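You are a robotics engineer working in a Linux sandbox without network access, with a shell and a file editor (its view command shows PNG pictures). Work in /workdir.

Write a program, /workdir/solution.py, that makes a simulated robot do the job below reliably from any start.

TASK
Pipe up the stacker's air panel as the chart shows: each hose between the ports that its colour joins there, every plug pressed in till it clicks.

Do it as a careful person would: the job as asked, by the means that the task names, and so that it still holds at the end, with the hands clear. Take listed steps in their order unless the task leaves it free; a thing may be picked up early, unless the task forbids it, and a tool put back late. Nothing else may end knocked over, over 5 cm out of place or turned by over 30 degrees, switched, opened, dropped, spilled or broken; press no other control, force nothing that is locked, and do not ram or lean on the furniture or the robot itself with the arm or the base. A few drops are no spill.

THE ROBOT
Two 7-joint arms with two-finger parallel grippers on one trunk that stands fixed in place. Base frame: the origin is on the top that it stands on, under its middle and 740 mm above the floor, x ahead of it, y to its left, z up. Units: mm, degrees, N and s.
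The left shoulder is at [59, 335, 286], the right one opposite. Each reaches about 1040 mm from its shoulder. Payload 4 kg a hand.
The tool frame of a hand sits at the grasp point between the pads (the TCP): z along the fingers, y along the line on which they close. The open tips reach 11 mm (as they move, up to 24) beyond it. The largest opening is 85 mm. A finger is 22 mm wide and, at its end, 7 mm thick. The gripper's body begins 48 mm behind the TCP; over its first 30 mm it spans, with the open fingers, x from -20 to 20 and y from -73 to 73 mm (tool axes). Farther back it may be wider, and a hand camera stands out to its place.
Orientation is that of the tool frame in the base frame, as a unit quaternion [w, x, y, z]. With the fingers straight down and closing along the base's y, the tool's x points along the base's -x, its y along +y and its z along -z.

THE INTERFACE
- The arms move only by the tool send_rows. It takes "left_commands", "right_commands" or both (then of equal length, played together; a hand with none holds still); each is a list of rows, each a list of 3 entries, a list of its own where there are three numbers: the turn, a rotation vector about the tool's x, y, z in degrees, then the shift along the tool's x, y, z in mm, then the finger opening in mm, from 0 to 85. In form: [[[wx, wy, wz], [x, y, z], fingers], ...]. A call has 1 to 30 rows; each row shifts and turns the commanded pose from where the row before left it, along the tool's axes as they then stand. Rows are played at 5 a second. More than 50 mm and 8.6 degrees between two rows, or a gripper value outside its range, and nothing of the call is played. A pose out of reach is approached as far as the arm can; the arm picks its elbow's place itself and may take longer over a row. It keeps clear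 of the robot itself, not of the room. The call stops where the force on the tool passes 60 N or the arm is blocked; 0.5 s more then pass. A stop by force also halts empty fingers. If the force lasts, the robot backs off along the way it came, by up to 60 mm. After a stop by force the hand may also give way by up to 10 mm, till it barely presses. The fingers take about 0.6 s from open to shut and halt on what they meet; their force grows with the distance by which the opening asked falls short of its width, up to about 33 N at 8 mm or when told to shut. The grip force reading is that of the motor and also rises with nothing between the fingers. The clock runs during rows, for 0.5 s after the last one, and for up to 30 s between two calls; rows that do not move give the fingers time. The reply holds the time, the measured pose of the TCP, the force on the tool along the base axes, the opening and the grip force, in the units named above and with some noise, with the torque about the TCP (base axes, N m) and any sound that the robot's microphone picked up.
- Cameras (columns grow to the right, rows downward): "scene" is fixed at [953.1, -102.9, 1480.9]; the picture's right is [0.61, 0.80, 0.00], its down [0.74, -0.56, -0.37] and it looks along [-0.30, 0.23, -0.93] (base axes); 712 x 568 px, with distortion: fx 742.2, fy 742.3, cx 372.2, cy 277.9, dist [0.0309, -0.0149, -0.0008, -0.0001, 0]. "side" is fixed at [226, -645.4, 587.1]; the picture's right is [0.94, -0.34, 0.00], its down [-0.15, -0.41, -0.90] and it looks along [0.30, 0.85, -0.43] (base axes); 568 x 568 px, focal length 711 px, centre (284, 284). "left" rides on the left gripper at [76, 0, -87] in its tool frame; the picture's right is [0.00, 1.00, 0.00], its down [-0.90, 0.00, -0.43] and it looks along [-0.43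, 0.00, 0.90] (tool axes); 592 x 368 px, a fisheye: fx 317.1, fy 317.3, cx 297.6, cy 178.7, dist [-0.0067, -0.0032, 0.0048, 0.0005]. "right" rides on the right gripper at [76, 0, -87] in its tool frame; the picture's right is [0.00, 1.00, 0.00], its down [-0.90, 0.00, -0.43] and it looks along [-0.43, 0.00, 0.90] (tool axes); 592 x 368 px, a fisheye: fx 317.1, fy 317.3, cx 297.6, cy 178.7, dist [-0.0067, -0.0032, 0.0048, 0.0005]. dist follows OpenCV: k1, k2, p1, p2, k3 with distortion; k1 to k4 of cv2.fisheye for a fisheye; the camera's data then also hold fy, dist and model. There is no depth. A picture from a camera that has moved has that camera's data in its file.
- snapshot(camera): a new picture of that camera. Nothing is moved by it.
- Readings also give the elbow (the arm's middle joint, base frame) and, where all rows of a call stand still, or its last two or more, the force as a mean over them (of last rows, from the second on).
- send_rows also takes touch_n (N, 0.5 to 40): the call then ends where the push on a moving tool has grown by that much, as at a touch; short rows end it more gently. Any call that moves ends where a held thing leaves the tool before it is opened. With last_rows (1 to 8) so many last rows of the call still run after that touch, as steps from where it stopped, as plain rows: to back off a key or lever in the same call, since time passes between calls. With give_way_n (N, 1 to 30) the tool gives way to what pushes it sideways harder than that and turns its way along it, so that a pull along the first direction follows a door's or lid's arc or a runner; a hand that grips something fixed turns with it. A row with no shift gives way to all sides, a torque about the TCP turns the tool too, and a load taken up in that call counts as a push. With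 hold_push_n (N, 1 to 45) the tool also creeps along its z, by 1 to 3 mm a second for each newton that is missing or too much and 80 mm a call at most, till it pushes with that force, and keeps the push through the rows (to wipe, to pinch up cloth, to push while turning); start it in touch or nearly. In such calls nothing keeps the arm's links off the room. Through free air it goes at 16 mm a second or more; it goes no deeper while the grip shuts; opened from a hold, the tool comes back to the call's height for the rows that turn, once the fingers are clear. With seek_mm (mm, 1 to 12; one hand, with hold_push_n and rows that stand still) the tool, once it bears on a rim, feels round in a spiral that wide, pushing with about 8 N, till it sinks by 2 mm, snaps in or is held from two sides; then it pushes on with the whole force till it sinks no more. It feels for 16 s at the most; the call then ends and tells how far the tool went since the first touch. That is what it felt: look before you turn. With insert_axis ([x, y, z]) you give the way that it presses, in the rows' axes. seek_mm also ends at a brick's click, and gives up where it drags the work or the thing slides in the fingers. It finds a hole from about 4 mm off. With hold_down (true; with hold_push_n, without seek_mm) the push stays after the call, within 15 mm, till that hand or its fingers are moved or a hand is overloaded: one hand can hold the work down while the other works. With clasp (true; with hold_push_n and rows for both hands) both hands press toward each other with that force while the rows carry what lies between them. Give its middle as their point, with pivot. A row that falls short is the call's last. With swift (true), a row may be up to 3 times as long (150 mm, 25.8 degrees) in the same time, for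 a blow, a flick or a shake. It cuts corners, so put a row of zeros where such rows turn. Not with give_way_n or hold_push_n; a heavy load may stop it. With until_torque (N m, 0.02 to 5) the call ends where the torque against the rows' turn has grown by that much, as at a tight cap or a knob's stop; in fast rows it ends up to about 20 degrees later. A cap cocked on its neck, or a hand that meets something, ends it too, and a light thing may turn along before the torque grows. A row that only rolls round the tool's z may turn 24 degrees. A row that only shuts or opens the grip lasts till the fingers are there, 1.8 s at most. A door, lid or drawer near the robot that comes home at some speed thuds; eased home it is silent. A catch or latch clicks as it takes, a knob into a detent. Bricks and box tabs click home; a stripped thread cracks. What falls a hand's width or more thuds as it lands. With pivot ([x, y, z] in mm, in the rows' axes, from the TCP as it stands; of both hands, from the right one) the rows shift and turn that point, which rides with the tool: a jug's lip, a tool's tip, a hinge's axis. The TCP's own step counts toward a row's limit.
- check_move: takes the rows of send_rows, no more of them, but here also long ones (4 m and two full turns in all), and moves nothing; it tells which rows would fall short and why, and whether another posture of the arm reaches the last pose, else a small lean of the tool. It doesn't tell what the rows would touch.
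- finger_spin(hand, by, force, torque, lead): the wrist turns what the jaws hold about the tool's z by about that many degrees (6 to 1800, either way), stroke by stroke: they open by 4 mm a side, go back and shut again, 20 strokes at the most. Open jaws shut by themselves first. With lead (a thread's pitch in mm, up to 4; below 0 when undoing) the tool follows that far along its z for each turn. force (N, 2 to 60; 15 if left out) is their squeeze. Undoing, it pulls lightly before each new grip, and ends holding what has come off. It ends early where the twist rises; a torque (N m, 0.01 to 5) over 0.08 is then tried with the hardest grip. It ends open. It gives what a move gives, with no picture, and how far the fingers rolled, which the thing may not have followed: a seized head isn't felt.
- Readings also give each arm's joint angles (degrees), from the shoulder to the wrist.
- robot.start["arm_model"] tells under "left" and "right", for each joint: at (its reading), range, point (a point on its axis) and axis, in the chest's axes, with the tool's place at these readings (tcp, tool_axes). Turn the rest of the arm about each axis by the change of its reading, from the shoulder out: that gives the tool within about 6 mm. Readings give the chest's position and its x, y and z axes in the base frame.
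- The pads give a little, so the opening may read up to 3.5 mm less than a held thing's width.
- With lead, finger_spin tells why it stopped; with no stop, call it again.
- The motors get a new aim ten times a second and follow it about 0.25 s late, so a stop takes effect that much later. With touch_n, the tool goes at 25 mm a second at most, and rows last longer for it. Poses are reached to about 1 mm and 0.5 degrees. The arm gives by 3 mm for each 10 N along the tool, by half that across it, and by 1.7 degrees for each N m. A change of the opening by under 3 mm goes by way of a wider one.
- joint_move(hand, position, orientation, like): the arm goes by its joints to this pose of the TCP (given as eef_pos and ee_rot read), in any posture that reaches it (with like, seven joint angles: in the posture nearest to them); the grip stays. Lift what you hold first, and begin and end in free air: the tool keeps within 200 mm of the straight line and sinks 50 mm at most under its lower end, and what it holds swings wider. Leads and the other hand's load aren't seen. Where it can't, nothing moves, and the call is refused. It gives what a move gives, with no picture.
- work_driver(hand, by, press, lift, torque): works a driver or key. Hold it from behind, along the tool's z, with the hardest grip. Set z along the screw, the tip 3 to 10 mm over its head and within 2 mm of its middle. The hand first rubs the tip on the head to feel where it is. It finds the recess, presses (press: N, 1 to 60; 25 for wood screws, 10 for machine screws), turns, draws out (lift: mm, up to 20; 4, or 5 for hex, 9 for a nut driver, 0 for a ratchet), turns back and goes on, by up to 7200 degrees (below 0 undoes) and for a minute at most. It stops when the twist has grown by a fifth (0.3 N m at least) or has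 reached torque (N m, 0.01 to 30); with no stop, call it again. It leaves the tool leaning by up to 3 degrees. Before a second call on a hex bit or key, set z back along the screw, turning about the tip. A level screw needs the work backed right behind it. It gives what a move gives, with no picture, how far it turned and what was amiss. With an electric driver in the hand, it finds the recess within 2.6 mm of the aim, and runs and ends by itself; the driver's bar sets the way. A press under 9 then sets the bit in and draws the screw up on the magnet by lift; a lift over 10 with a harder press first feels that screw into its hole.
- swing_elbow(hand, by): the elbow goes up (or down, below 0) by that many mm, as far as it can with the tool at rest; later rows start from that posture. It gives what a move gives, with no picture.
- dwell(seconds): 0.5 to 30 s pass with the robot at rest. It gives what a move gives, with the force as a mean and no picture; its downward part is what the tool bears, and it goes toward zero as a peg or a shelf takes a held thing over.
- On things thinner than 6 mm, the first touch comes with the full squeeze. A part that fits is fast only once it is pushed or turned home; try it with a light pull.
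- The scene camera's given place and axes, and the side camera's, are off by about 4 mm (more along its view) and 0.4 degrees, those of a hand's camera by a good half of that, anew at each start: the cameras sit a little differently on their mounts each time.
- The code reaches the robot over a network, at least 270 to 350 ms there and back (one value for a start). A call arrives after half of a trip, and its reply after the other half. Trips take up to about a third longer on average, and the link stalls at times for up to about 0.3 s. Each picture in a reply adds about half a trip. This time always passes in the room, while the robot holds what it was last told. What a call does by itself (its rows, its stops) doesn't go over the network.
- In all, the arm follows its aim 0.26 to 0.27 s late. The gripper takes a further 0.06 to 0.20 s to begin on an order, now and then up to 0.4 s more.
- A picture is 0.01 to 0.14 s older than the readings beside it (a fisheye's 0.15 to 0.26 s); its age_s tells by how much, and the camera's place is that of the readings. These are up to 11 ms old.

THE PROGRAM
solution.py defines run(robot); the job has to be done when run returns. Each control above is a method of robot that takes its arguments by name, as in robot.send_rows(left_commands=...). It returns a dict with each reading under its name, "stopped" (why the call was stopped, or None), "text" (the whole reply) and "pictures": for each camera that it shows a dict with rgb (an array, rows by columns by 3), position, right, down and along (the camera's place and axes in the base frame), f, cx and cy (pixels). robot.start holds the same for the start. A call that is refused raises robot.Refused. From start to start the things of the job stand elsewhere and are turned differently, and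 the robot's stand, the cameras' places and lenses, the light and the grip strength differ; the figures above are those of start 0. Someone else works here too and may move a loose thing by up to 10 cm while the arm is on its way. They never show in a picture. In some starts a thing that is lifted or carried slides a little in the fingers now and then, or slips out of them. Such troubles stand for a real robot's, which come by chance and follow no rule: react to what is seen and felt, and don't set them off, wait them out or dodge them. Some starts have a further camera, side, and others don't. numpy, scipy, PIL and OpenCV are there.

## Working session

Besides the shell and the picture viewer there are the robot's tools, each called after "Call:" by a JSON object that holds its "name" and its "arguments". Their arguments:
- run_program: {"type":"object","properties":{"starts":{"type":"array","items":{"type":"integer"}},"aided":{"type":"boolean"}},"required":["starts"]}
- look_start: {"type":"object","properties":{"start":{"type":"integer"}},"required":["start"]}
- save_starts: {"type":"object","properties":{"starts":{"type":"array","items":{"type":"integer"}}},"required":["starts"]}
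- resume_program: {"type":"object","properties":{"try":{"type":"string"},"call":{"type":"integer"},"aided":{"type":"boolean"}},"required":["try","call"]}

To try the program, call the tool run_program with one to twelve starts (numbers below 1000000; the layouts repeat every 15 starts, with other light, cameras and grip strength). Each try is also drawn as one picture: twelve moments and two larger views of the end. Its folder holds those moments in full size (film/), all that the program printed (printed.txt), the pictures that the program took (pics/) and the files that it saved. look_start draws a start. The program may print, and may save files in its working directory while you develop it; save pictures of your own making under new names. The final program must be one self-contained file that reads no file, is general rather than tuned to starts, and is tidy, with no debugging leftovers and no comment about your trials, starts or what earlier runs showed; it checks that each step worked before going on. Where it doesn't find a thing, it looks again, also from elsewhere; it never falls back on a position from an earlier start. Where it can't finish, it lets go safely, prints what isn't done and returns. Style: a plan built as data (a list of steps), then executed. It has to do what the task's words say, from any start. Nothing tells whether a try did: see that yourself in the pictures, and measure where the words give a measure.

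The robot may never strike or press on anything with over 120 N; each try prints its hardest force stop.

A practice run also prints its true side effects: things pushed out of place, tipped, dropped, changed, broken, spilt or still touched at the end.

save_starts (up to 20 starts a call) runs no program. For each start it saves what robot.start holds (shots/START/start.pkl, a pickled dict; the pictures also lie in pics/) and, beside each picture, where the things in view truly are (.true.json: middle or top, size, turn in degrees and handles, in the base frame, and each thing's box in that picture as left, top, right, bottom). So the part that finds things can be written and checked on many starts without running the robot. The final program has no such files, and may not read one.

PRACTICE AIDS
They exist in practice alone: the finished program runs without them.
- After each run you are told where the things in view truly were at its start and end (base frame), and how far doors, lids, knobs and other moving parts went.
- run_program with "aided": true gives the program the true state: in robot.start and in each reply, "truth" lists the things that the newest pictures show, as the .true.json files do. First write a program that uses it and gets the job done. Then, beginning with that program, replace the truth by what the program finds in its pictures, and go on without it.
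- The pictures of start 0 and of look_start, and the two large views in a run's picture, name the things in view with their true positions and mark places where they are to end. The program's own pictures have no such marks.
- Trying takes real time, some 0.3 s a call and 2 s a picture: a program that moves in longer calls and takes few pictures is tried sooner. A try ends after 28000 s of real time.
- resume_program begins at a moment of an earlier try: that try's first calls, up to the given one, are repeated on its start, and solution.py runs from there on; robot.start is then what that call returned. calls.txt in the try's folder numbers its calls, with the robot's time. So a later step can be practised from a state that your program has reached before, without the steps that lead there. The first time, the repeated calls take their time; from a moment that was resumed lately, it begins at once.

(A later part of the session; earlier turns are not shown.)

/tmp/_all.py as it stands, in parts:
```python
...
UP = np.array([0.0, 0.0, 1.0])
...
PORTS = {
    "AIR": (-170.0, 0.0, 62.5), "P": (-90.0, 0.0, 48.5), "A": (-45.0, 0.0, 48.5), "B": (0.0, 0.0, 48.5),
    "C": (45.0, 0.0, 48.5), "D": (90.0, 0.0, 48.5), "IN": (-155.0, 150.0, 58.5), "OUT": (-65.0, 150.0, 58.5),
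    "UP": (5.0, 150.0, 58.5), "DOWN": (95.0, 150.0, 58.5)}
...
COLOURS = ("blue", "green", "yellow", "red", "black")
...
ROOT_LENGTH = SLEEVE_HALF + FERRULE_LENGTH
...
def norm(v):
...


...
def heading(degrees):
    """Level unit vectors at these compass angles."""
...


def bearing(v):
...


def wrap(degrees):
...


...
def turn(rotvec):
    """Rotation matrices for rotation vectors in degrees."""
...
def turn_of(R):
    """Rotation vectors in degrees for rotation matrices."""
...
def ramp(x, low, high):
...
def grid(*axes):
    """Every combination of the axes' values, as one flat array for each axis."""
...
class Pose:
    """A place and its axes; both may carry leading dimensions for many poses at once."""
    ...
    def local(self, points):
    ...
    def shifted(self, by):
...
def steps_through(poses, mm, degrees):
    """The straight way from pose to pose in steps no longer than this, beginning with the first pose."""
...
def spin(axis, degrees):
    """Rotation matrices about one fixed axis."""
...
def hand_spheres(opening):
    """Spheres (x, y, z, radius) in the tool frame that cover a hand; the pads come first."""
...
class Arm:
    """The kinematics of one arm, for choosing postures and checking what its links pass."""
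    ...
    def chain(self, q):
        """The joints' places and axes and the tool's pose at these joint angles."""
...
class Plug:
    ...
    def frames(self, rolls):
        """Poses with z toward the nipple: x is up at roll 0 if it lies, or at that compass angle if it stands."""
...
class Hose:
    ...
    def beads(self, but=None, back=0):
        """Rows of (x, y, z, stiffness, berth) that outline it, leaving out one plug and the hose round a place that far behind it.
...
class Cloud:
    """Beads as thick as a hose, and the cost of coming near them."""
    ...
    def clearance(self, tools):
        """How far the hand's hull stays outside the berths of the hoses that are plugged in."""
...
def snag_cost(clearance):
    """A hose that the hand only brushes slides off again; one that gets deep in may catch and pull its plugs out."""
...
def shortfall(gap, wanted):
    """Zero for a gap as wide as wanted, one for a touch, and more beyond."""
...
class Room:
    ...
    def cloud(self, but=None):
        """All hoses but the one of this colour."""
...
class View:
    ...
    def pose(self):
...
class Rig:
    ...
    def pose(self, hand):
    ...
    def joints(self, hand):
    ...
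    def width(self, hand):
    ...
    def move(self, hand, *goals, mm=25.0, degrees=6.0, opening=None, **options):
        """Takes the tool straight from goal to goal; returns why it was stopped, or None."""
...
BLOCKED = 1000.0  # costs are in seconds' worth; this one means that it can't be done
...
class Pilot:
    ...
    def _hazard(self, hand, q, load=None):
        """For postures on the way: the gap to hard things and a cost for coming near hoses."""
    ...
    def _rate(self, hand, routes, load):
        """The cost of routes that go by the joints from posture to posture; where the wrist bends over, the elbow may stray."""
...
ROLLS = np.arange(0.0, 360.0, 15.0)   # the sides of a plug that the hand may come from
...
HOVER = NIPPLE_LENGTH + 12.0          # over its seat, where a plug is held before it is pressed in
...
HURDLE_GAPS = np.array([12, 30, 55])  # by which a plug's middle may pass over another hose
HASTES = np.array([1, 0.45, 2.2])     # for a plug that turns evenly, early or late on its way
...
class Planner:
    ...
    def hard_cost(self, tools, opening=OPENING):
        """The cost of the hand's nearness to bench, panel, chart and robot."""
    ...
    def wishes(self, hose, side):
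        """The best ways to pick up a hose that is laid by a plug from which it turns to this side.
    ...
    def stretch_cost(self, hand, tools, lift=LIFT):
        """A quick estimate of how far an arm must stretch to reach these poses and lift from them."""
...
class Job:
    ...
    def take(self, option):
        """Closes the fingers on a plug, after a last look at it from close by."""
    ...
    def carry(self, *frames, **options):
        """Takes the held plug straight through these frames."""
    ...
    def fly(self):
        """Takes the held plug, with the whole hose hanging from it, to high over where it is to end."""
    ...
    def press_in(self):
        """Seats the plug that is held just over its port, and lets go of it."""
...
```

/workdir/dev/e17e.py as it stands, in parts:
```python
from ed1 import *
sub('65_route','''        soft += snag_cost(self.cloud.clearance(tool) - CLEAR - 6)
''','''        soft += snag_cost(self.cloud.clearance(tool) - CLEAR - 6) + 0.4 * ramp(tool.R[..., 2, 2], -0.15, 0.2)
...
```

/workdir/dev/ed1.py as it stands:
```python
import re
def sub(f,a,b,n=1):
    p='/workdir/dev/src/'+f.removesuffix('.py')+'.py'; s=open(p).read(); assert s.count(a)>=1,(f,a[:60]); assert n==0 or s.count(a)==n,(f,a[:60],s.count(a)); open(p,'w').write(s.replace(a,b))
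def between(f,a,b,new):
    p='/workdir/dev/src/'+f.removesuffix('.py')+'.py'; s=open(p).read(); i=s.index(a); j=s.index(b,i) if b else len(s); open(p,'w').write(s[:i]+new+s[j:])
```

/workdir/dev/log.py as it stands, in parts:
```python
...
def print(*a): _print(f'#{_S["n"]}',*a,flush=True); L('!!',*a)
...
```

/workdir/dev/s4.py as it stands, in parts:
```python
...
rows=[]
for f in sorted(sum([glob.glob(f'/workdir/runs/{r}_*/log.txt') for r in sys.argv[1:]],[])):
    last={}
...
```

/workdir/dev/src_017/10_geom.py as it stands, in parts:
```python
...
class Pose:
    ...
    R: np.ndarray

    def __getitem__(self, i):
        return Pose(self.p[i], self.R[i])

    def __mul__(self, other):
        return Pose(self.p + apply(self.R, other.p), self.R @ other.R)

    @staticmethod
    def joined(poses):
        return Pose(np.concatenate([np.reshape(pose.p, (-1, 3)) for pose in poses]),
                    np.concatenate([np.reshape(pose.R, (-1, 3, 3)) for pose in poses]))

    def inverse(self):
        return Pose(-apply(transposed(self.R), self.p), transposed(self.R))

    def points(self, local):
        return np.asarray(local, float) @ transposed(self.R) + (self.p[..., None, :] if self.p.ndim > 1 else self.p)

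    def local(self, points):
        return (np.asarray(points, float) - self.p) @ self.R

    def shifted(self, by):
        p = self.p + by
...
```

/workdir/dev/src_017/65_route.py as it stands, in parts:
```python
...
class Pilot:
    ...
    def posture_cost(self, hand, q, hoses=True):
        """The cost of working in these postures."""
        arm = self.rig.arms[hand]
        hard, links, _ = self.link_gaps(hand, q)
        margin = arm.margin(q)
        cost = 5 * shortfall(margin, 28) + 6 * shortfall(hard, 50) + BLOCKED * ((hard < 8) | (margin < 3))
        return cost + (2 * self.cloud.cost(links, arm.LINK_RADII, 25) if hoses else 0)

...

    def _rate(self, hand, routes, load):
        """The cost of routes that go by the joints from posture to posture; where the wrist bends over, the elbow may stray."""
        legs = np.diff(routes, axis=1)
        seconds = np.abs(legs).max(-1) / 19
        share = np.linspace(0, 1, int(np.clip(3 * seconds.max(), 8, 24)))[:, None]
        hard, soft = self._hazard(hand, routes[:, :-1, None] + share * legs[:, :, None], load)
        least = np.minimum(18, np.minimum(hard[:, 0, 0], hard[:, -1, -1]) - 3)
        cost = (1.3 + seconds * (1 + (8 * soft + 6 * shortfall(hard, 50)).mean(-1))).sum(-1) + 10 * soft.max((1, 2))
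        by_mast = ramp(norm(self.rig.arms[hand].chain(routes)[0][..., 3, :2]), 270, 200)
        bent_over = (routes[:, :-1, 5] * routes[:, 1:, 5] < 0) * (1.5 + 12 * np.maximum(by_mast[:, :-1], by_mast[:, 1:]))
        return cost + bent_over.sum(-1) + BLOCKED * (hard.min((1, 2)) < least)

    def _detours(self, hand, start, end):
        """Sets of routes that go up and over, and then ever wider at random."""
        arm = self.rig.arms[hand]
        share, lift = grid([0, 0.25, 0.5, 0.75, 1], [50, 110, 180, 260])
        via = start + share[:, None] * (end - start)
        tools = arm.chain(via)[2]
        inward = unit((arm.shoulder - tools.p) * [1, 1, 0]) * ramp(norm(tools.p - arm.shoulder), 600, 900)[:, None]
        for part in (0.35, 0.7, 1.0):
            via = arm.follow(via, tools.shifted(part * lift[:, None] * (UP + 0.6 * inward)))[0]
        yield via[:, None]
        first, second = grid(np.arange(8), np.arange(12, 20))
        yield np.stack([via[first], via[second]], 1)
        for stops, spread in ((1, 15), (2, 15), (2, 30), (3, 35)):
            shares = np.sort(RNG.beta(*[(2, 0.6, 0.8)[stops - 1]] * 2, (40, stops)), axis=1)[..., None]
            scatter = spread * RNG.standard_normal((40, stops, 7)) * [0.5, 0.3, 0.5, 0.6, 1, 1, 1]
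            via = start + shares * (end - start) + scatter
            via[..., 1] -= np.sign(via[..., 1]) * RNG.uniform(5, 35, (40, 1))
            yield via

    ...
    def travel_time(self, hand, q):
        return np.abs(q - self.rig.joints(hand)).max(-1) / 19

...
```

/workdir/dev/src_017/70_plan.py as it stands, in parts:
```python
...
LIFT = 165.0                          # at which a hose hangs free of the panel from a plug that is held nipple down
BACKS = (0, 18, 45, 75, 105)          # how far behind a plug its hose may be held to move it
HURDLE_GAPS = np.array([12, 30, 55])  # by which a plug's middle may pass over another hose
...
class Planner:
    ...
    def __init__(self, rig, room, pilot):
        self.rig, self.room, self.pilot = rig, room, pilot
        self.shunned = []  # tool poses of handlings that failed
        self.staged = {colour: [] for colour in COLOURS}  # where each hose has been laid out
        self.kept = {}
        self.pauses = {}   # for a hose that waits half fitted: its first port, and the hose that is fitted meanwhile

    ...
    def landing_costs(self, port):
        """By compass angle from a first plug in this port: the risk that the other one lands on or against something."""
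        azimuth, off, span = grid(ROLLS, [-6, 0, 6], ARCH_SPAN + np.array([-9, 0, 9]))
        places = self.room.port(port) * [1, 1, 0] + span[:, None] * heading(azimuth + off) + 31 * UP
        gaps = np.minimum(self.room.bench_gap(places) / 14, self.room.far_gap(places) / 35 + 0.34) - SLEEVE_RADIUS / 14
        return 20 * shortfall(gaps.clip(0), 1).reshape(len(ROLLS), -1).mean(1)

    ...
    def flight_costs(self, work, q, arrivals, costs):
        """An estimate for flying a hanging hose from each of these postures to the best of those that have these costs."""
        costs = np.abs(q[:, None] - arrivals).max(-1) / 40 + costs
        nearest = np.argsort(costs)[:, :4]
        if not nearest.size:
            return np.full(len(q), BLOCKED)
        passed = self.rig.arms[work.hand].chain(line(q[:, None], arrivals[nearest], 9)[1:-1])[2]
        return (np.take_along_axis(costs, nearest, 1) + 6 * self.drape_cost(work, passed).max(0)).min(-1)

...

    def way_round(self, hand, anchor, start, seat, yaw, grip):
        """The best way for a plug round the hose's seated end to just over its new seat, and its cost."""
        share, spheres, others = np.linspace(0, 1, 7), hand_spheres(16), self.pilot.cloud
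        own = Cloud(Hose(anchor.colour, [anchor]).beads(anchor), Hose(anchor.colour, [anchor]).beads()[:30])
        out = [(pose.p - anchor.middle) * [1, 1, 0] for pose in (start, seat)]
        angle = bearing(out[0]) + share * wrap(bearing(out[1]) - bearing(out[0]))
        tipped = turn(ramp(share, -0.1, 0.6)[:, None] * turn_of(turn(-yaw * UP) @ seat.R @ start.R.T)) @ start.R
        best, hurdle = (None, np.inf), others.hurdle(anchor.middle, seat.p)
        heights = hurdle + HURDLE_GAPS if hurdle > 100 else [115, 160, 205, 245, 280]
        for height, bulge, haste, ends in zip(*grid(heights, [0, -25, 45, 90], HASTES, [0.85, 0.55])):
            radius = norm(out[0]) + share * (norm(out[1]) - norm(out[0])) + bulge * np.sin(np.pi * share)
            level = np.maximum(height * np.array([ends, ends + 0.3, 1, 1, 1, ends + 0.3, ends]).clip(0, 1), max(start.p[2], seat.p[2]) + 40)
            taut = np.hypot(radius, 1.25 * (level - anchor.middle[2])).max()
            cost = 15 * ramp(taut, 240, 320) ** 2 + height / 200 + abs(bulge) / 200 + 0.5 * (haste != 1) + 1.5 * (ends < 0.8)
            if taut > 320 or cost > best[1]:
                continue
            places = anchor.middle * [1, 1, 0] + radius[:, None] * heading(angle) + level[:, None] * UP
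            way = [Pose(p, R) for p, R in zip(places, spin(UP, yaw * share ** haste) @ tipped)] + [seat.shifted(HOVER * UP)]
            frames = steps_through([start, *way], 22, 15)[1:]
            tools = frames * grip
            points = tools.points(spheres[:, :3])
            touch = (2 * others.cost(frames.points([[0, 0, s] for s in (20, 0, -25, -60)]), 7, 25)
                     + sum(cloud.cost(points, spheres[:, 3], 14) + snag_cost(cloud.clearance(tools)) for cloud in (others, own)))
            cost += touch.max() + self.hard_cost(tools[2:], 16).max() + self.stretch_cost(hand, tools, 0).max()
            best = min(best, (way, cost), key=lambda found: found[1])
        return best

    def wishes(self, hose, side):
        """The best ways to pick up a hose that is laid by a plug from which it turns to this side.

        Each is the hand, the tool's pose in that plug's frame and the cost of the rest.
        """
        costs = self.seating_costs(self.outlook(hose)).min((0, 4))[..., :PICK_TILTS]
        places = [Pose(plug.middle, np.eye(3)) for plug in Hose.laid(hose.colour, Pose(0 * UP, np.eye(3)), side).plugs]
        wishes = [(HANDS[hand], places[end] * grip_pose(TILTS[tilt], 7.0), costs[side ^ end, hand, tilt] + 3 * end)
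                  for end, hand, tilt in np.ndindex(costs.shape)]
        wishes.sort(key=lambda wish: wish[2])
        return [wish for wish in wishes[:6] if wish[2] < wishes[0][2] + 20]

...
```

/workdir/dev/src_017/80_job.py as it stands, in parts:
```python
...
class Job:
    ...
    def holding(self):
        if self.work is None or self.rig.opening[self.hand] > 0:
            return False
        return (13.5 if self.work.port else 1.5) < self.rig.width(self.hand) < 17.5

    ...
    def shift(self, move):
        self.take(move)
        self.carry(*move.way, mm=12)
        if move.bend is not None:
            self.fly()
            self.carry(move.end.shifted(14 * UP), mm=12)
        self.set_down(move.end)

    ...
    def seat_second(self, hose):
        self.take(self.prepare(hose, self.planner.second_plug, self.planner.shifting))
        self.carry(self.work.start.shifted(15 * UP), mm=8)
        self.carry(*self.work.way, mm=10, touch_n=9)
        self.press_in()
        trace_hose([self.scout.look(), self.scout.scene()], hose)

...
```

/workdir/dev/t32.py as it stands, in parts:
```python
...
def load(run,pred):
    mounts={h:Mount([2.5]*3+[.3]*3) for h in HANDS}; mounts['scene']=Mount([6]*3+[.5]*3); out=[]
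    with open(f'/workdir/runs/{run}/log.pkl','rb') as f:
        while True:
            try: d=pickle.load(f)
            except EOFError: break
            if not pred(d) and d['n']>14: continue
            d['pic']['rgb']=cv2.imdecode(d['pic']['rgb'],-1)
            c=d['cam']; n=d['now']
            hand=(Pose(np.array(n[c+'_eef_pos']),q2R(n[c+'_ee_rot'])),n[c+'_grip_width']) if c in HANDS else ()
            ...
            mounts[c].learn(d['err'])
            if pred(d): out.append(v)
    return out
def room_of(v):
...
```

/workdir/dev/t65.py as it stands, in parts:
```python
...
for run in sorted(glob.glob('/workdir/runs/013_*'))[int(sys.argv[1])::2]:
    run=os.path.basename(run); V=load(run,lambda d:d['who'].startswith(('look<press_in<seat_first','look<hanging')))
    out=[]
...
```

View /workdir/dev/m1.png

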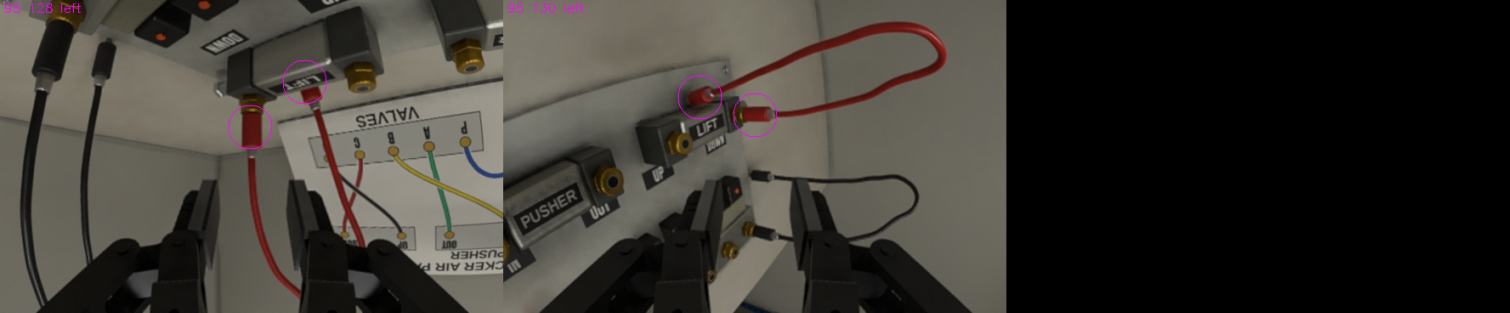

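```bash
cd /workdir/dev; cat > s5.py <<'E'
from t32 import *
import re,ast
for f in sorted(sum([glob.glob(f'/workdir/runs/{r}_*/log.txt') for r in sys.argv[1:]],[])):
    run=f.split('/')[-2]; L=open(f).read().split('\n'); out=[]; col=None; P=None
    for i,l in enumerate(L):
        m=re.search(r'== fit (\w+)',l)
        if m: col=m.group(1)
        if 'press_in<seat_first' in l and 'true [' in l:
            T=ast.literal_eval(l.split('true ')[1].strip())
            if len(T)<2: out.append((col,None)); continue
            out.append((col,T))
    V=load(run,lambda d:True) if False else None
    d=pickle.load(open(f'/workdir/runs/{run}/log.pkl','rb')) if False else None
    m=[l for l in L if 'panel' in l][:3]
    # panel pose from a logged view
    v=load(run,lambda d:d['n']>25 and d['n']<40)[0]; P=room_of(v).panel
    s=f"{run[1:].replace('start','')} {bearing(P.R[:,0]):4.0f} "
    for col,T in out[:5]:
        if T is None: s+=f'| {col[:3]} ? '; continue
        pts=[P.local(np.array(t[0],float)) for t in T]
        k=[min(PORTS,key=lambda n:norm(np.array(PORTS[n])+[0,0,11]-p)) for p in pts]; e=[norm(np.array(PORTS[n])+[0,0,11]-p) for n,p in zip(k,pts)]
        a=int(np.argmin(e)); r=pts[1-a]-pts[a]
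        s+=f"| {col[:3]} {k[a]:4} az{bearing(r):4.0f} r{norm(r[:2]):3.0f} z{pts[1-a][2]:3.0f} t{T[1-a][2]:2} "
    print(s)
E
export OMP_NUM_THREADS=1 OPENBLAS_NUM_THREADS=1; timeout 500 python3 s5.py 015 016 017
```

```text
15_60   45 | bla D    az  40 r 82 z 24 t 5 | red DOWN az -32 r 78 z 24 t 5 | yel IN   az -41 r 70 z 32 t 6 | gre A    az 136 r 76 z 32 t 2 | blu AIR  az -67 r 78 z 24 t 4 
15_61   45 | bla D    az  17 r 76 z 24 t 7 | red DOWN az -66 r 71 z 32 t 4 | gre A    az 134 r 75 z 32 t 0 | yel IN   az -55 r 67 z 32 t 5 | blu AIR  az -63 r 75 z 24 t 9 
15_62   90 | gre OUT  az-115 r 71 z 32 t 5 | blu AIR  az -62 r 76 z 24 t 9 | bla D    az  -4 r 78 z 24 t 3 | red DOWN az -71 r 76 z 32 t 3 | yel B    az -72 r 23 z 47 t23 
15_63   90 | gre OUT  az-113 r 78 z 32 t 4 | yel B    az-127 r 81 z 24 t 6 | blu AIR  az -57 r 59 z 32 t10 | bla D    az  55 r 71 z 32 t 4 | red DOWN az -58 r 66 z 32 t 6 
15_64   45 | bla D    az  18 r 82 z 24 t 7 | red DOWN az -57 r 74 z 32 t 3 | yel IN   az -46 r 77 z 32 t 1 | gre A    az 135 r 71 z 32 t 2 | blu P    az-110 r 74 z 24 t 4 
15_65   45 | bla D    az  33 r 77 z 24 t 4 | red DOWN az 127 r 80 z 24 t10 | yel IN   az -49 r 70 z 32 t10 | gre A    az -49 r 76 z 32 t 4 | blu P    az 102 r 76 z 32 t 1 
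15_67   45 | bla D    az  20 r 69 z 24 t 7 | red DOWN az -73 r 88 z 32 t 5 | yel IN   az -50 r 75 z 32 t 6 | gre A    az 147 r 63 z 32 t11 | blu AIR  az -56 r 80 z 24 t 3 
15_68   45 | bla D    az  19 r 69 z 24 t 4 | red DOWN az -67 r 83 z 32 t 3 | yel IN   az -70 r 94 z 31 t17 | gre A    az 137 r 72 z 32 t 6 | blu P    az-105 r 69 z 24 t 6 
15_70   45 | bla D    az  47 r 67 z 32 t 3 | red DOWN az -59 r127 z 13 t62 | yel IN   az -51 r 82 z 29 t34 | gre OUT  az -12 r 35 z101 t77 | blu AIR  az -52 r 74 z 32 t 6 
15_71   45 | bla D    az  39 r 81 z 24 t 3 | red DOWN az 153 r 72 z 32 t 8 | yel IN   az -51 r 66 z 32 t 6 | gre A    az -47 r 64 z 32 t 7 | blu AIR  az -60 r 75 z 24 t 5 
15_72   45 | bla D    az  24 r 76 z 24 t 6 | yel IN   az -41 r 64 z 32 t 9 | blu P    az-111 r 70 z 24 t 4 | gre A    az 119 r 81 z 31 t13 | red DOWN az -14 r 72 z 24 t11 
15_74   90 | gre OUT  az-126 r 78 z 31 t15 | yel B    az-125 r 88 z 24 t 6 | bla D    az  61 r 77 z 32 t 7 | red DOWN az -75 r 66 z 32 t 7 
16_75   45 | bla D    az  18 r 75 z 24 t 3 | red DOWN az -38 r 79 z 24 t 7 | yel IN   az -46 r 80 z 32 t 3 | gre A    az 126 r 65 z 32 t 8 | blu AIR  az -45 r 77 z 32 t 9 
16_76   45 | bla D    az  21 r 77 z 24 t 4 | red DOWN az -74 r 47 z 31 t16 | gre A    az 130 r 75 z 32 t 1 | yel IN   az -54 r 66 z 32 t 6 | blu AIR  az -49 r 76 z 32 t 9 
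16_77   90 | gre OUT  az-126 r 67 z 32 t 5 | yel B    az-132 r 86 z 24 t 3 | blu AIR  az -69 r 77 z 24 t11 | bla D    az   7 r 68 z 24 t 4 | red DOWN az -74 r 71 z 32 t 6 
16_78   90 | gre OUT  az-131 r 74 z 32 t 5 | blu AIR  az -31 r 56 z 31 t12 | bla D    az  61 r 74 z 32 t 3 | red DOWN az -53 r 79 z 32 t 1 
16_79   45 | bla D    az-129 r 81 z 24 t 0 | red DOWN az -73 r 69 z 32 t 5 | yel B    az-126 r 80 z 24 t 0 | gre A    az 135 r 68 z 32 t 5 | blu AIR  az -68 r 75 z 24 t 6 
16_80   45 | bla D    az  27 r 72 z 24 t 7 | red DOWN az 124 r 76 z 24 t 6 | yel IN   az -42 r 67 z 32 t 7 | gre A    az 129 r 68 z 32 t 3 | blu P    az 114 r 44 z 31 t13 Traceback (most recent call last):
  File "/workdir/dev/s5.py", line 16, in <module>
    v=load(run,lambda d:d['n']>25 and d['n']<40)[0]; P=room_of(v).panel
      ~~~~~~~~~~~~~~~~~~~~~~~~~~~~~~~~~~~~~~~~~~^^^
IndexError: list index out of range
```

```bash
cd /workdir/dev; export OMP_NUM_THREADS=1 OPENBLAS_NUM_THREADS=1; sed -i "s/d\['n'\]>25 and d\['n'\]<40)\[0\]/d['n']>25 and d['n']<70)[0]/" s5.py; timeout 500 python3 s5.py 016 017 | tail -18; python3 - <<'E'
import re
s=open('/workdir/dev/src/70_plan.py').read()
E
python3 lg.py 017_start100 255 285 | grep -v "r rows 0\|^miss\|^in-hand" | cut -c1-200 | head -50
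```

```text
16_75   45 | bla D    az  18 r 75 z 24 t 3 | red DOWN az -38 r 79 z 24 t 7 | yel IN   az -46 r 80 z 32 t 3 | gre A    az 126 r 65 z 32 t 8 | blu AIR  az -45 r 77 z 32 t 9 
16_76   45 | bla D    az  21 r 77 z 24 t 4 | red DOWN az -74 r 47 z 31 t16 | gre A    az 130 r 75 z 32 t 1 | yel IN   az -54 r 66 z 32 t 6 | blu AIR  az -49 r 76 z 32 t 9 
16_77   90 | gre OUT  az-126 r 67 z 32 t 5 | yel B    az-132 r 86 z 24 t 3 | blu AIR  az -69 r 77 z 24 t11 | bla D    az   7 r 68 z 24 t 4 | red DOWN az -74 r 71 z 32 t 6 
16_78   90 | gre OUT  az-131 r 74 z 32 t 5 | blu AIR  az -31 r 56 z 31 t12 | bla D    az  61 r 74 z 32 t 3 | red DOWN az -53 r 79 z 32 t 1 
16_79   45 | bla D    az-129 r 81 z 24 t 0 | red DOWN az -73 r 69 z 32 t 5 | yel B    az-126 r 80 z 24 t 0 | gre A    az 135 r 68 z 32 t 5 | blu AIR  az -68 r 75 z 24 t 6 
16_80   45 | bla D    az  27 r 72 z 24 t 7 | red DOWN az 124 r 76 z 24 t 6 | yel IN   az -42 r 67 z 32 t 7 | gre A    az 129 r 68 z 32 t 3 | blu P    az 114 r 44 z 31 t13 
#255 l dq 1 p[621.2 287.1 384.6] w16
#256 l dq 3 p[631.8 273.9 228.1] w16
#258 look left partner<g) true [([547, 319, 97], -7, 10), ([625, 289, 210], 23, 1)]
partner [547.2 319.1 100.5] ax[11 6 -99] m0.83 v1 az 159 true rel [-78. 30.5 -114.] az 159
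#260 look left partner<g) true [([547, 319, 97], -7, 10), ([625, 289, 210], 23, 1)]
partner [547.1 319.2 100.3] ax[11 6 -99] m0.83 v1 az 158 true rel [-78. 30.5 -114.] az 159
turn False A from -110 bend -137 finish 22.1
#261 l rows 11 p[631.3 274.7 102.6] F[0.3 0.3 0.6] w16
#262 look left partner<g) true [([549, 309, 32], -5, 4), ([624, 290, 83], 23, 1)]
partner [550.9 306.6 36.3] ax[-1 3 -100] m0.79 v1 az 167 true rel [-75.5 19.7 -53.5] az 165
turn False A from -110 bend -128 finish 11.8
seat tool z [632. 273.9 78.6]
#263 l rows 3 touch=8 p[632. 273.8 94.2] F[0.5 0.3 -0.8] w16
#264 l rows 7 touch=5 p[632.4 273.6 84.4] F[0.8 -0.4 -3.4] w16 TOUCH
#265 l rows 4 hold_=16 p[632.4 272.7 81.] F[-3.5 -2.4 10.6] w16
#266 l rows 4 hold_=22 p[632.3 272.4 76.9] F[-5.3 -2.2 18.4] w16 snap
#267 l rows 4 hold_=2 p[632. 272.6 77.1] F[2.2 -2. 3.] w16
#268 l rows 1 p[630.5 272.8 74.1] F[0.8 -0.6 0.4] w31.5
#269 l rows 7 touch=7 p[646.8 236.6 131.5] F[-0.1 -0.1 -0.1] w31.5
#270 look left press_in<seat_first) true [([552, 307, 32], -2, 0), ([625, 287, 59], 22, 1)]
refresh [553.5 307. 35.2] ax[2 0 -100] m0.63 v1 err[1.5 -0. 1.7] tilt 1/0
#271 l dq 1 p[515.5 241.2 132.5] w31.5
#272 look left look_at<look_anew) true [([552, 307, 32], -2, 0), ([625, 287, 59], 22, 1)]
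refresh [552.7 308.1 34.3] ax[0 2 -100] m1.09 v2 err[0.7 1.1 0.8] tilt 1/0
#273 look scene (scene<follow<locate) true [([552, 307, 32], -2, 0), ([625, 287, 59], 22, 1)]
second_plug green left cost 14.6 tilt 65 plug [-82.2 65.3 34.3] x-from -165 -> OUT from 105 bend None top 238 0deg
#274 l dq 2 p[685.6 -40.1 410.] w31.5
#275 l dq 4 p[635.4 227.9 201.4] w31.5
#276 l dq 1 p[518.4 247.1 88.9] w31.5
#277 look left refresh<g) true [([552, 307, 32], -2, 0), ([625, 287, 59], 22, 1)]
refresh [552.4 308. 34.3] ax[0 1 -100] m1.13 v2 err[0.4 1. 0.8] tilt 1/0
#278 l rows 7 touch=12 p[537.9 284.3 62.5] F[0. -0.2 1.1] w31.5
#279 l rows 6 touch=6 p[546.6 298.2 51.] F[0.2 0. 0.4] w31.5
#280 l rows 1 p[546.5 298.1 51.1] F[0. 0.1 0.1] w15.6
#281 l rows 2 p[546.8 298.4 67.1] F[-0.1 0.2 -0.2] w15.6
#282 l rows 30 touch=9 p[545.9 299.4 227.] F[-0.3 0.2 -5.2] w15.6 TOUCH
!! fit the green hose: carrying the green plug failed: TOUCH
#283 l rows 14 p[545.5 297.8 75.7] F[-1.2 0.3 -0.3] w15.6
#284 l rows 7 touch=5 p[547.3 298.1 51.5] F[0.1 -0.4 0.1] w15.6
#285 l rows 1 p[547.2 297.9 51.6] F[-0. 0.1 0.1] w31.5Traceback (most recent call last):
  File "/workdir/dev/s5.py", line 16, in <module>
    v=load(run,lambda d:d['n']>25 and d['n']<70)[0]; P=room_of(v).panel
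      ~~~~~~~~~~~~~~~~~~~~~~~~~~~~~~~~~~~~~~~~~~^^^
IndexError: list index out of range
```

```bash
cd /workdir/dev; cat > e18.py <<'E'
from ed1 import *
# flips of the wrist
between('65_route','    def _rate(self','    def _detours','''    def _rate(self, hand, routes, load):
        """The cost of routes that go by the joints from posture to posture; where the wrist bends over, the elbow may stray."""
        starts, legs = routes[:, :-1], np.diff(routes, axis=1)
        seconds = np.abs(legs).max(-1) / 19
        share = np.linspace(0, 1, int(np.clip(3 * seconds.max(), 8, 24)))[:, None]
        hard, soft = self._hazard(hand, starts[:, :, None] + share * legs[:, :, None], load)
        least = np.minimum(18, np.minimum(hard[:, 0, 0], hard[:, -1, -1]) - 3)
        cost = (1.3 + seconds * (1 + (8 * soft + 6 * shortfall(hard, 50)).mean(-1))).sum(-1) + 10 * soft.max((1, 2))
        bent_over = starts[..., 5] * routes[:, 1:, 5] < 0
        straight = starts + (np.abs(starts[..., 5]) / np.maximum(np.abs(legs[..., 5]), 1) * bent_over)[..., None] * legs
        places, _, tools = self.rig.arms[hand].chain(straight)
        straying = 2 + 12 * ramp(norm(places[..., 3, :2]), 270, 200) + 25 * Arm.locked(straight) + 6 * ramp(tools.p[..., 2], 300, 150)
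        return cost + (bent_over * straying).sum(-1) + BLOCKED * (hard.min((1, 2)) < least)

''')
sub('20_arm','''    @staticmethod
    def between(''','''    @staticmethod
    def locked(q):
        """From 0 to 1, how near postures are to those in which the joints can't turn the tool every way."""
        aligned = np.maximum(ramp(np.abs(np.abs(q[..., 4]) - 90), 30, 12), ramp(np.abs(q[..., 1]), 20, 8))
        return aligned * ramp(np.abs(q[..., 5]), 30, 10)

    @staticmethod
    def between(''')
sub('65_route','cost = 5 * shortfall(margin, 28) + 6 * shortfall(hard, 50) + BLOCKED','cost = 5 * shortfall(margin, 28) + 6 * shortfall(hard, 50) + 10 * arm.locked(q) + BLOCKED')
sub('65_route','''        return np.abs(q - self.rig.joints(hand)).max(-1) / 19''','''        now = self.rig.joints(hand)
        return np.abs(q - now).max(-1) / 19 + 2 * (q[..., 5] * now[5] < 0)''')
sub('70_plan','costs = np.abs(q[:, None] - arrivals).max(-1) / 40 + costs','costs = np.abs(q[:, None] - arrivals).max(-1) / 40 + 2 * (q[:, None, 5] * arrivals[:, 5] < 0) + costs')
# landings out of sight
sub('70_plan','''the risk that the other one lands on or against something."""''','''the risk that the other one lands on, against or behind something."""''')
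sub('70_plan','''        return 20 * shortfall(gaps.clip(0), 1).reshape(len(ROLLS), -1).mean(1)''','''        behind = self.room.panel.local(places)[:, 1] > PORTS["UP"][1] + 15
        return (20 * shortfall(gaps.clip(0), 1) + 8 * behind).reshape(len(ROLLS), -1).mean(1)''')
# stepping out
between('70_plan','    def way_round(','    def wishes(','''    def passing_costs(self, hand, anchor, frames, grip):
        """The costs of these frames for a plug that hangs from an arch: of what it touches, of hard things and of stretching."""
        spheres, others, tools = hand_spheres(16), self.pilot.cloud, frames * grip
        own = Cloud(Hose(anchor.colour, [anchor]).beads(anchor), Hose(anchor.colour, [anchor]).beads()[:30])
        points = tools.points(spheres[:, :3])
        touch = (2 * others.cost(frames.points([[0, 0, s] for s in (20, 0, -25, -60)]), 7, 25)
                 + sum(cloud.cost(points, spheres[:, 3], 14) + snag_cost(cloud.clearance(tools)) for cloud in (others, own)))
        return touch, self.hard_cost(tools, 16), self.stretch_cost(hand, tools, 0)

    def step_out(self, hand, anchor, start, grip):
        """The frames, if any, through which a plug first goes low down so as to rise clear of the arches, and their cost.

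        A hose that has caught on something before is drawn far out.
        """
        side, far = grid(np.arange(-90, 91, 30), [0, 30, 60, 100, 140, 180])
        steps = far[:, None] * heading(bearing(-(start * grip).R[:, 2]) + side)
        low = start.shifted(max(15, STEP_HEIGHT - start.p[2]) * UP)
        radius = norm((low.p + steps - anchor.middle)[:, :2])
        costs = (14 * self.pilot.cloud.cost((low.p + steps)[:, None] + np.arange(20, 200, 12)[:, None] * UP, 7, 22) + far / 25
                 + BLOCKED * (radius > 260) + 25 * self.snags[anchor.colour] * ramp(radius, 220, 100))
        if costs[0] > 1.5:
            passing = sum(self.passing_costs(hand, anchor, low.shifted(np.multiply.outer([0.3, 0.65, 1], steps)), grip)).max(0)
            costs += (passing - passing[0]).clip(0)
        best = costs.argmin() if costs[0] > 1.5 else 0
        return [low, low.shifted(steps[best])] if far[best] else [], costs[best]

    def way_round(self, hand, anchor, start, seat, yaw, grip):
        """The best way for a plug round the hose's seated end to just over its new seat, and its cost."""
        first, toll = self.step_out(hand, anchor, start, grip)
        share, start, floor = np.linspace(0, 1, 7), [start, *first][-1], max(start.p[2], seat.p[2]) + 40
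        out = [(pose.p - anchor.middle) * [1, 1, 0] for pose in (start, seat)]
        angle = bearing(out[0]) + share * wrap(bearing(out[1]) - bearing(out[0]))
        tipped = turn(ramp(share, -0.1, 0.6)[:, None] * turn_of(turn(-yaw * UP) @ seat.R @ start.R.T)) @ start.R
        best, hurdle = (None, np.inf), self.pilot.cloud.hurdle(anchor.middle, seat.p)
        heights = hurdle + HURDLE_GAPS if hurdle > 100 else [115, 160, 205, 245, 280]
        for height, bulge, haste, ends in zip(*grid(heights, [0, -25, 45, 90], HASTES, [0.85, 0.55])):
            radius = norm(out[0]) + share * (norm(out[1]) - norm(out[0])) + bulge * np.sin(np.pi * share)
            level = np.maximum(height * np.array([ends, ends + 0.3, 1, 1, 1, ends + 0.3, ends]).clip(0, 1), floor)
            taut = np.hypot(radius, 1.25 * (level - anchor.middle[2])).max()
            cost = toll + 15 * ramp(taut, 240, 320) ** 2 + height / 200 + abs(bulge) / 200 + 0.5 * (haste != 1) + 1.5 * (ends < 0.8)
            if taut > 320 or cost > best[1]:
                continue
            places = anchor.middle * [1, 1, 0] + radius[:, None] * heading(angle) + level[:, None] * UP
            way = [Pose(p, R) for p, R in zip(places, spin(UP, yaw * share ** haste) @ tipped)] + [seat.shifted(HOVER * UP)]
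            touch, hard, stretch = self.passing_costs(hand, anchor, steps_through([start, *way], 22, 15)[1:], grip)
            best = min(best, (first + way, cost + touch.max() + hard[2:].max() + stretch.max()), key=lambda found: found[1])
        return best

''')
sub('70_plan','''BACKS = (0''','''STEP_HEIGHT = 100.0                   # at which a plug passes over the ports and under the arches
BACKS = (0''')
sub('70_plan','''        self.kept = {}
''','''        self.snags = dict.fromkeys(COLOURS, 0)  # how often a hose caught on something as its second plug was carried
        self.fouled = {}   # the places of plugs from which their hoses didn't hang free
        self.kept = {}
''')
sub('80_job','''        self.carry(*self.work.way, mm=10, touch_n=9)
        self.press_in()''','''        self.planner.snags[hose.colour] += 1
        self.carry(*self.work.way, mm=10, touch_n=9)
        self.planner.snags[hose.colour] = 0
        self.press_in()''')
sub('80_job','''        self.take(move)
        self.carry(*move.way, mm=12)
        if move.bend is not None:
            self.fly()''','''        self.take(move)
        if move.bend is None:
            self.carry(*move.way, mm=10, touch_n=9)
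        else:
            self.carry(*move.way, mm=12)
            self.fly()''')
sub('80_job','''        return (13.5 if self.work.port else 1.5) < self.rig.width(self.hand) < 17.5''','''        return (13.5 if self.work.port else 1.5) < self.rig.width(self.hand) < (17.5 if self.work.back < ROOT_LENGTH else 9)''')
E
cp -r src src_017b; python3 e18.py; grep -n "back 45\|back 75\|back 105" ../runs/01[4567]_*/log.txt | cut -c1-150 | head -20; sed -n 1,200p log.py | grep -n "way_round\|shifting\|def \|wrap" | head -50
```

```text
../runs/016_start75/log.txt:1532:shifting red left cost 654.3 tilt 35 plug [ 99.5 -19.4  52. ] x-from -135 grip [  15.6    0.  -118.5] back 105 top [-
../runs/016_start75/log.txt:1618:shifting red left cost 505.7 tilt 15 plug [58.4 91.9 21.3] x-from 113 grip [ 23.5   0.  -49.5] back 45 top [52.1 37.9
../runs/016_start75/log.txt:1988:shifting black left cost 51.1 tilt 55 plug [160.5 -31.4  13.1] x-from 171 grip [  12.5    0.  -121.6] back 105 top [-
../runs/016_start75/log.txt:2236:shifting yellow left cost 56.3 tilt 35 plug [-132.4   26.1   32.5] x-from -104 grip [ 15.6   0.  -88.5] back 75 top [
../runs/016_start75/log.txt:2434:shifting red left cost 240.4 tilt 55 plug [73.1 34.7 41. ] x-from 5 grip [ 20.5   0.  -91.6] back 75 top [-62.4  71.3
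../runs/016_start75/log.txt:2495:shifting red left cost 645.4 tilt 55 plug [74.5 36.4 40.1] x-from -73 grip [ 13.8   0.  -91.6] back 75 top [-61.1  94
../runs/016_start75/log.txt:2560:shifting red left cost 567.1 tilt 55 plug [74.9 35.8 39.1] x-from -65 grip [ 17.6   0.  -91.6] back 75 top [-54.  110
../runs/016_start75/log.txt:2641:shifting red left cost 618.6 tilt 55 plug [74.5 36.2 40.3] x-from -53 grip [ 16.1   0.  -91.6] back 75 top [-64.   93
../runs/016_start75/log.txt:2720:shifting red left cost 547.0 tilt 55 plug [74.4 36.2 40.4] x-from -67 grip [ 16.8   0.  -91.6] back 75 top [-53.9 111
../runs/016_start75/log.txt:2793:shifting red left cost 259.9 tilt 55 plug [76.  37.4 39.3] x-from 4 grip [ 17.7   0.  -91.6] back 75 top [-62.8  71.5
../runs/016_start75/log.txt:3175:staging blue left cost 21.9 tilt -15 plug [-214.6   18.2   15.2] x-from -140 grip [ 23.5   0.  -81.5] back 75 top [  
../runs/016_start75/log.txt:3202:staging blue left cost 23.4 tilt 15 plug [-213.5   18.6   16.7] x-from -141 grip [ 21.8   0.  -79.5] back 75 top [  0
../runs/016_start78/log.txt:127:staging yellow right cost 35.2 tilt 15 plug [-276.4  162.3    7.7] x-from -90 grip [ 21.6   0.  -79.5] back 75 top [  
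../runs/016_start78/log.txt:153:staging yellow right cost 29.0 tilt 15 plug [-302.1  123.     7.7] x-from -90 grip [ 21.4   0.  -49.5] back 45 top [  
../runs/016_start78/log.txt:163:staging yellow right cost 28.9 tilt 15 plug [-302.6  123.4    7.9] x-from -90 grip [ 21.    0.  -49.5] back 45 top [  
../runs/016_start78/log.txt:475:staging yellow right cost 67.3 tilt 15 plug [-276.5  166.1    7.8] x-from -90 grip [ 22.    0.  -49.5] back 45 top [  
../runs/016_start78/log.txt:487:staging yellow right cost 64.2 tilt 15 plug [-277.3  163.9    8. ] x-from -90 grip [ 23.3   0.  -79.5] back 75 top [  
../runs/016_start78/log.txt:523:staging yellow right cost 62.7 tilt 15 plug [-302.8  123.9    7.9] x-from -90 grip [ 23.5   0.  -79.5] back 75 top [  
../runs/016_start78/log.txt:536:staging yellow right cost 67.7 tilt 15 plug [-277.1  164.4    7.7] x-from -90 grip [  21.5    0.  -109.5] back 105 top
../runs/016_start78/log.txt:556:staging yellow right cost 83.5 tilt 15 plug [-276.8  164.3    7.8] x-from -90 grip [ 20.8   0.  -49.5] back 45 top [ -
7:def L(*a): _print(*a,file=_F,flush=True)
8:def print(*a): _print(f'#{_S["n"]}',*a,flush=True); L('!!',*a)
11:def _c(self,control,**k):
28:def _m(self,hand,*goals,**k):
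32:def _true(T,col): return [t for t in T or [] if t['name']==f'{col} hose plug']
33:def _l(self,camera):
52:def _P(p): return f"{p.middle} ax{(p.axis*100).round().astype(int)} m{p.match:.2f} v{len(p.views)}{'f' if p.flat else ''}"
53:def _wrap(cls,name,before=None,after=None):
55:    def g(self,*a,**k):
61:def _opt(tag):
62:    def g(self,o,*a):
65:        L(f"{tag} {o.plug.colour} {o.hand} cost {o.cost:.1f} tilt {tilt:.0f} plug {self.room.panel.local(o.plug.middle)} x-from {wrap(bearing(o.start.R[:,0])-yaw):.0f}",
66:          f"-> {o.port} from {wrap(bearing(o.end.R[:,0])-yaw):.0f} bend {o.bend} top {max(w.p[2] for w in o.way):.0f} {angle_between(o.way[-1].R[:,2],-UP):.0f}deg" if o.port else f"grip {o.grip.p} back {o.back} top {o.way[-1].p-o.start.p} -> {self.room.panel.local(o.end.p)} dir {wrap(bearing(o.end.R[:,2])-yaw):.0f}")
68:def _ref(self,r,hose,*a):
74:_wrap(Job,'__init__',after=lambda s,r,*a:_S.update(job=s))
75:_wrap(Job,'fit',before=lambda s,c,n:(_S.update(col=c),L('== fit',c,n)))
76:_wrap(Scout,'refresh',after=_ref)
77:_wrap(Scout,'survey_ports',after=lambda s,r:L('survey',s.room.panel.p,bearing(s.room.panel.R[:,0]),s.rig.mounts[s.hand].error,[len(x[1]) for x in s.survey.sightings]))
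78:_wrap(Scout,'find_hoses',after=lambda s,r:L('hoses',*[f"\n  {c} {[_P(p) for p in h.plugs]} under {set(dict(h.under))}" for c,h in s.room.hoses.items()]))
79:_wrap(Planner,'order',after=lambda s,r,*a:L('order',r,s.pauses))
80:for _n in('first_plug','second_plug','staging','shifting','pressing'): _wrap(Planner,_n,after=_opt(_n))
81:_wrap(Pilot,'route',after=lambda s,r,h,a,b,*x:L(f'      route cost {r[0]:.1f} direct time {np.abs(a-b).max()/19:.1f} stops {len(r[1])-2}') if r[0]>np.abs(a-b).max()/19+8 else 0)
82:def _hang(self,p,col,held,*a):
85:_wrap(Scout,'partner',after=_hang)
86:_wrap(Planner,'turn_to_land',after=lambda s,r,w,*a:L(f"   turn {r} {w.port} from {wrap(bearing(w.end.R[:,0])-bearing(s.room.panel.R[:,0])):.0f} bend {w.bend:.0f} finish {at_angles(w.prospects[w.port][1],bearing(w.end.R[:,0])+w.bend):.1f}"))
87:_wrap(Job,'push_home',before=lambda s,a,k:(s.rig.robot.start.get('truth') and s.scout.look(),L(f"   seat tool z {(a*s.work.grip).p}")))
88:_wrap(Rig,'weigh',after=lambda s,r,*a:L(f'   weigh {r:.2f}'))
89:_wrap(Room,'burden',after=lambda s,r,h,p,*a:r and not a and L(f'   burden {h.colour} {p.middle} {r:.2f}'))
90:_wrap(Job,'grip_higher',before=lambda s:L('   grip higher'))
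91:_wrap(Scout,'check_ports',before=lambda s:L('== check'),after=lambda s,r:L('   checked',{c:len(h.seated) for c,h in s.room.hoses.items()}))
93:def run(robot):
```

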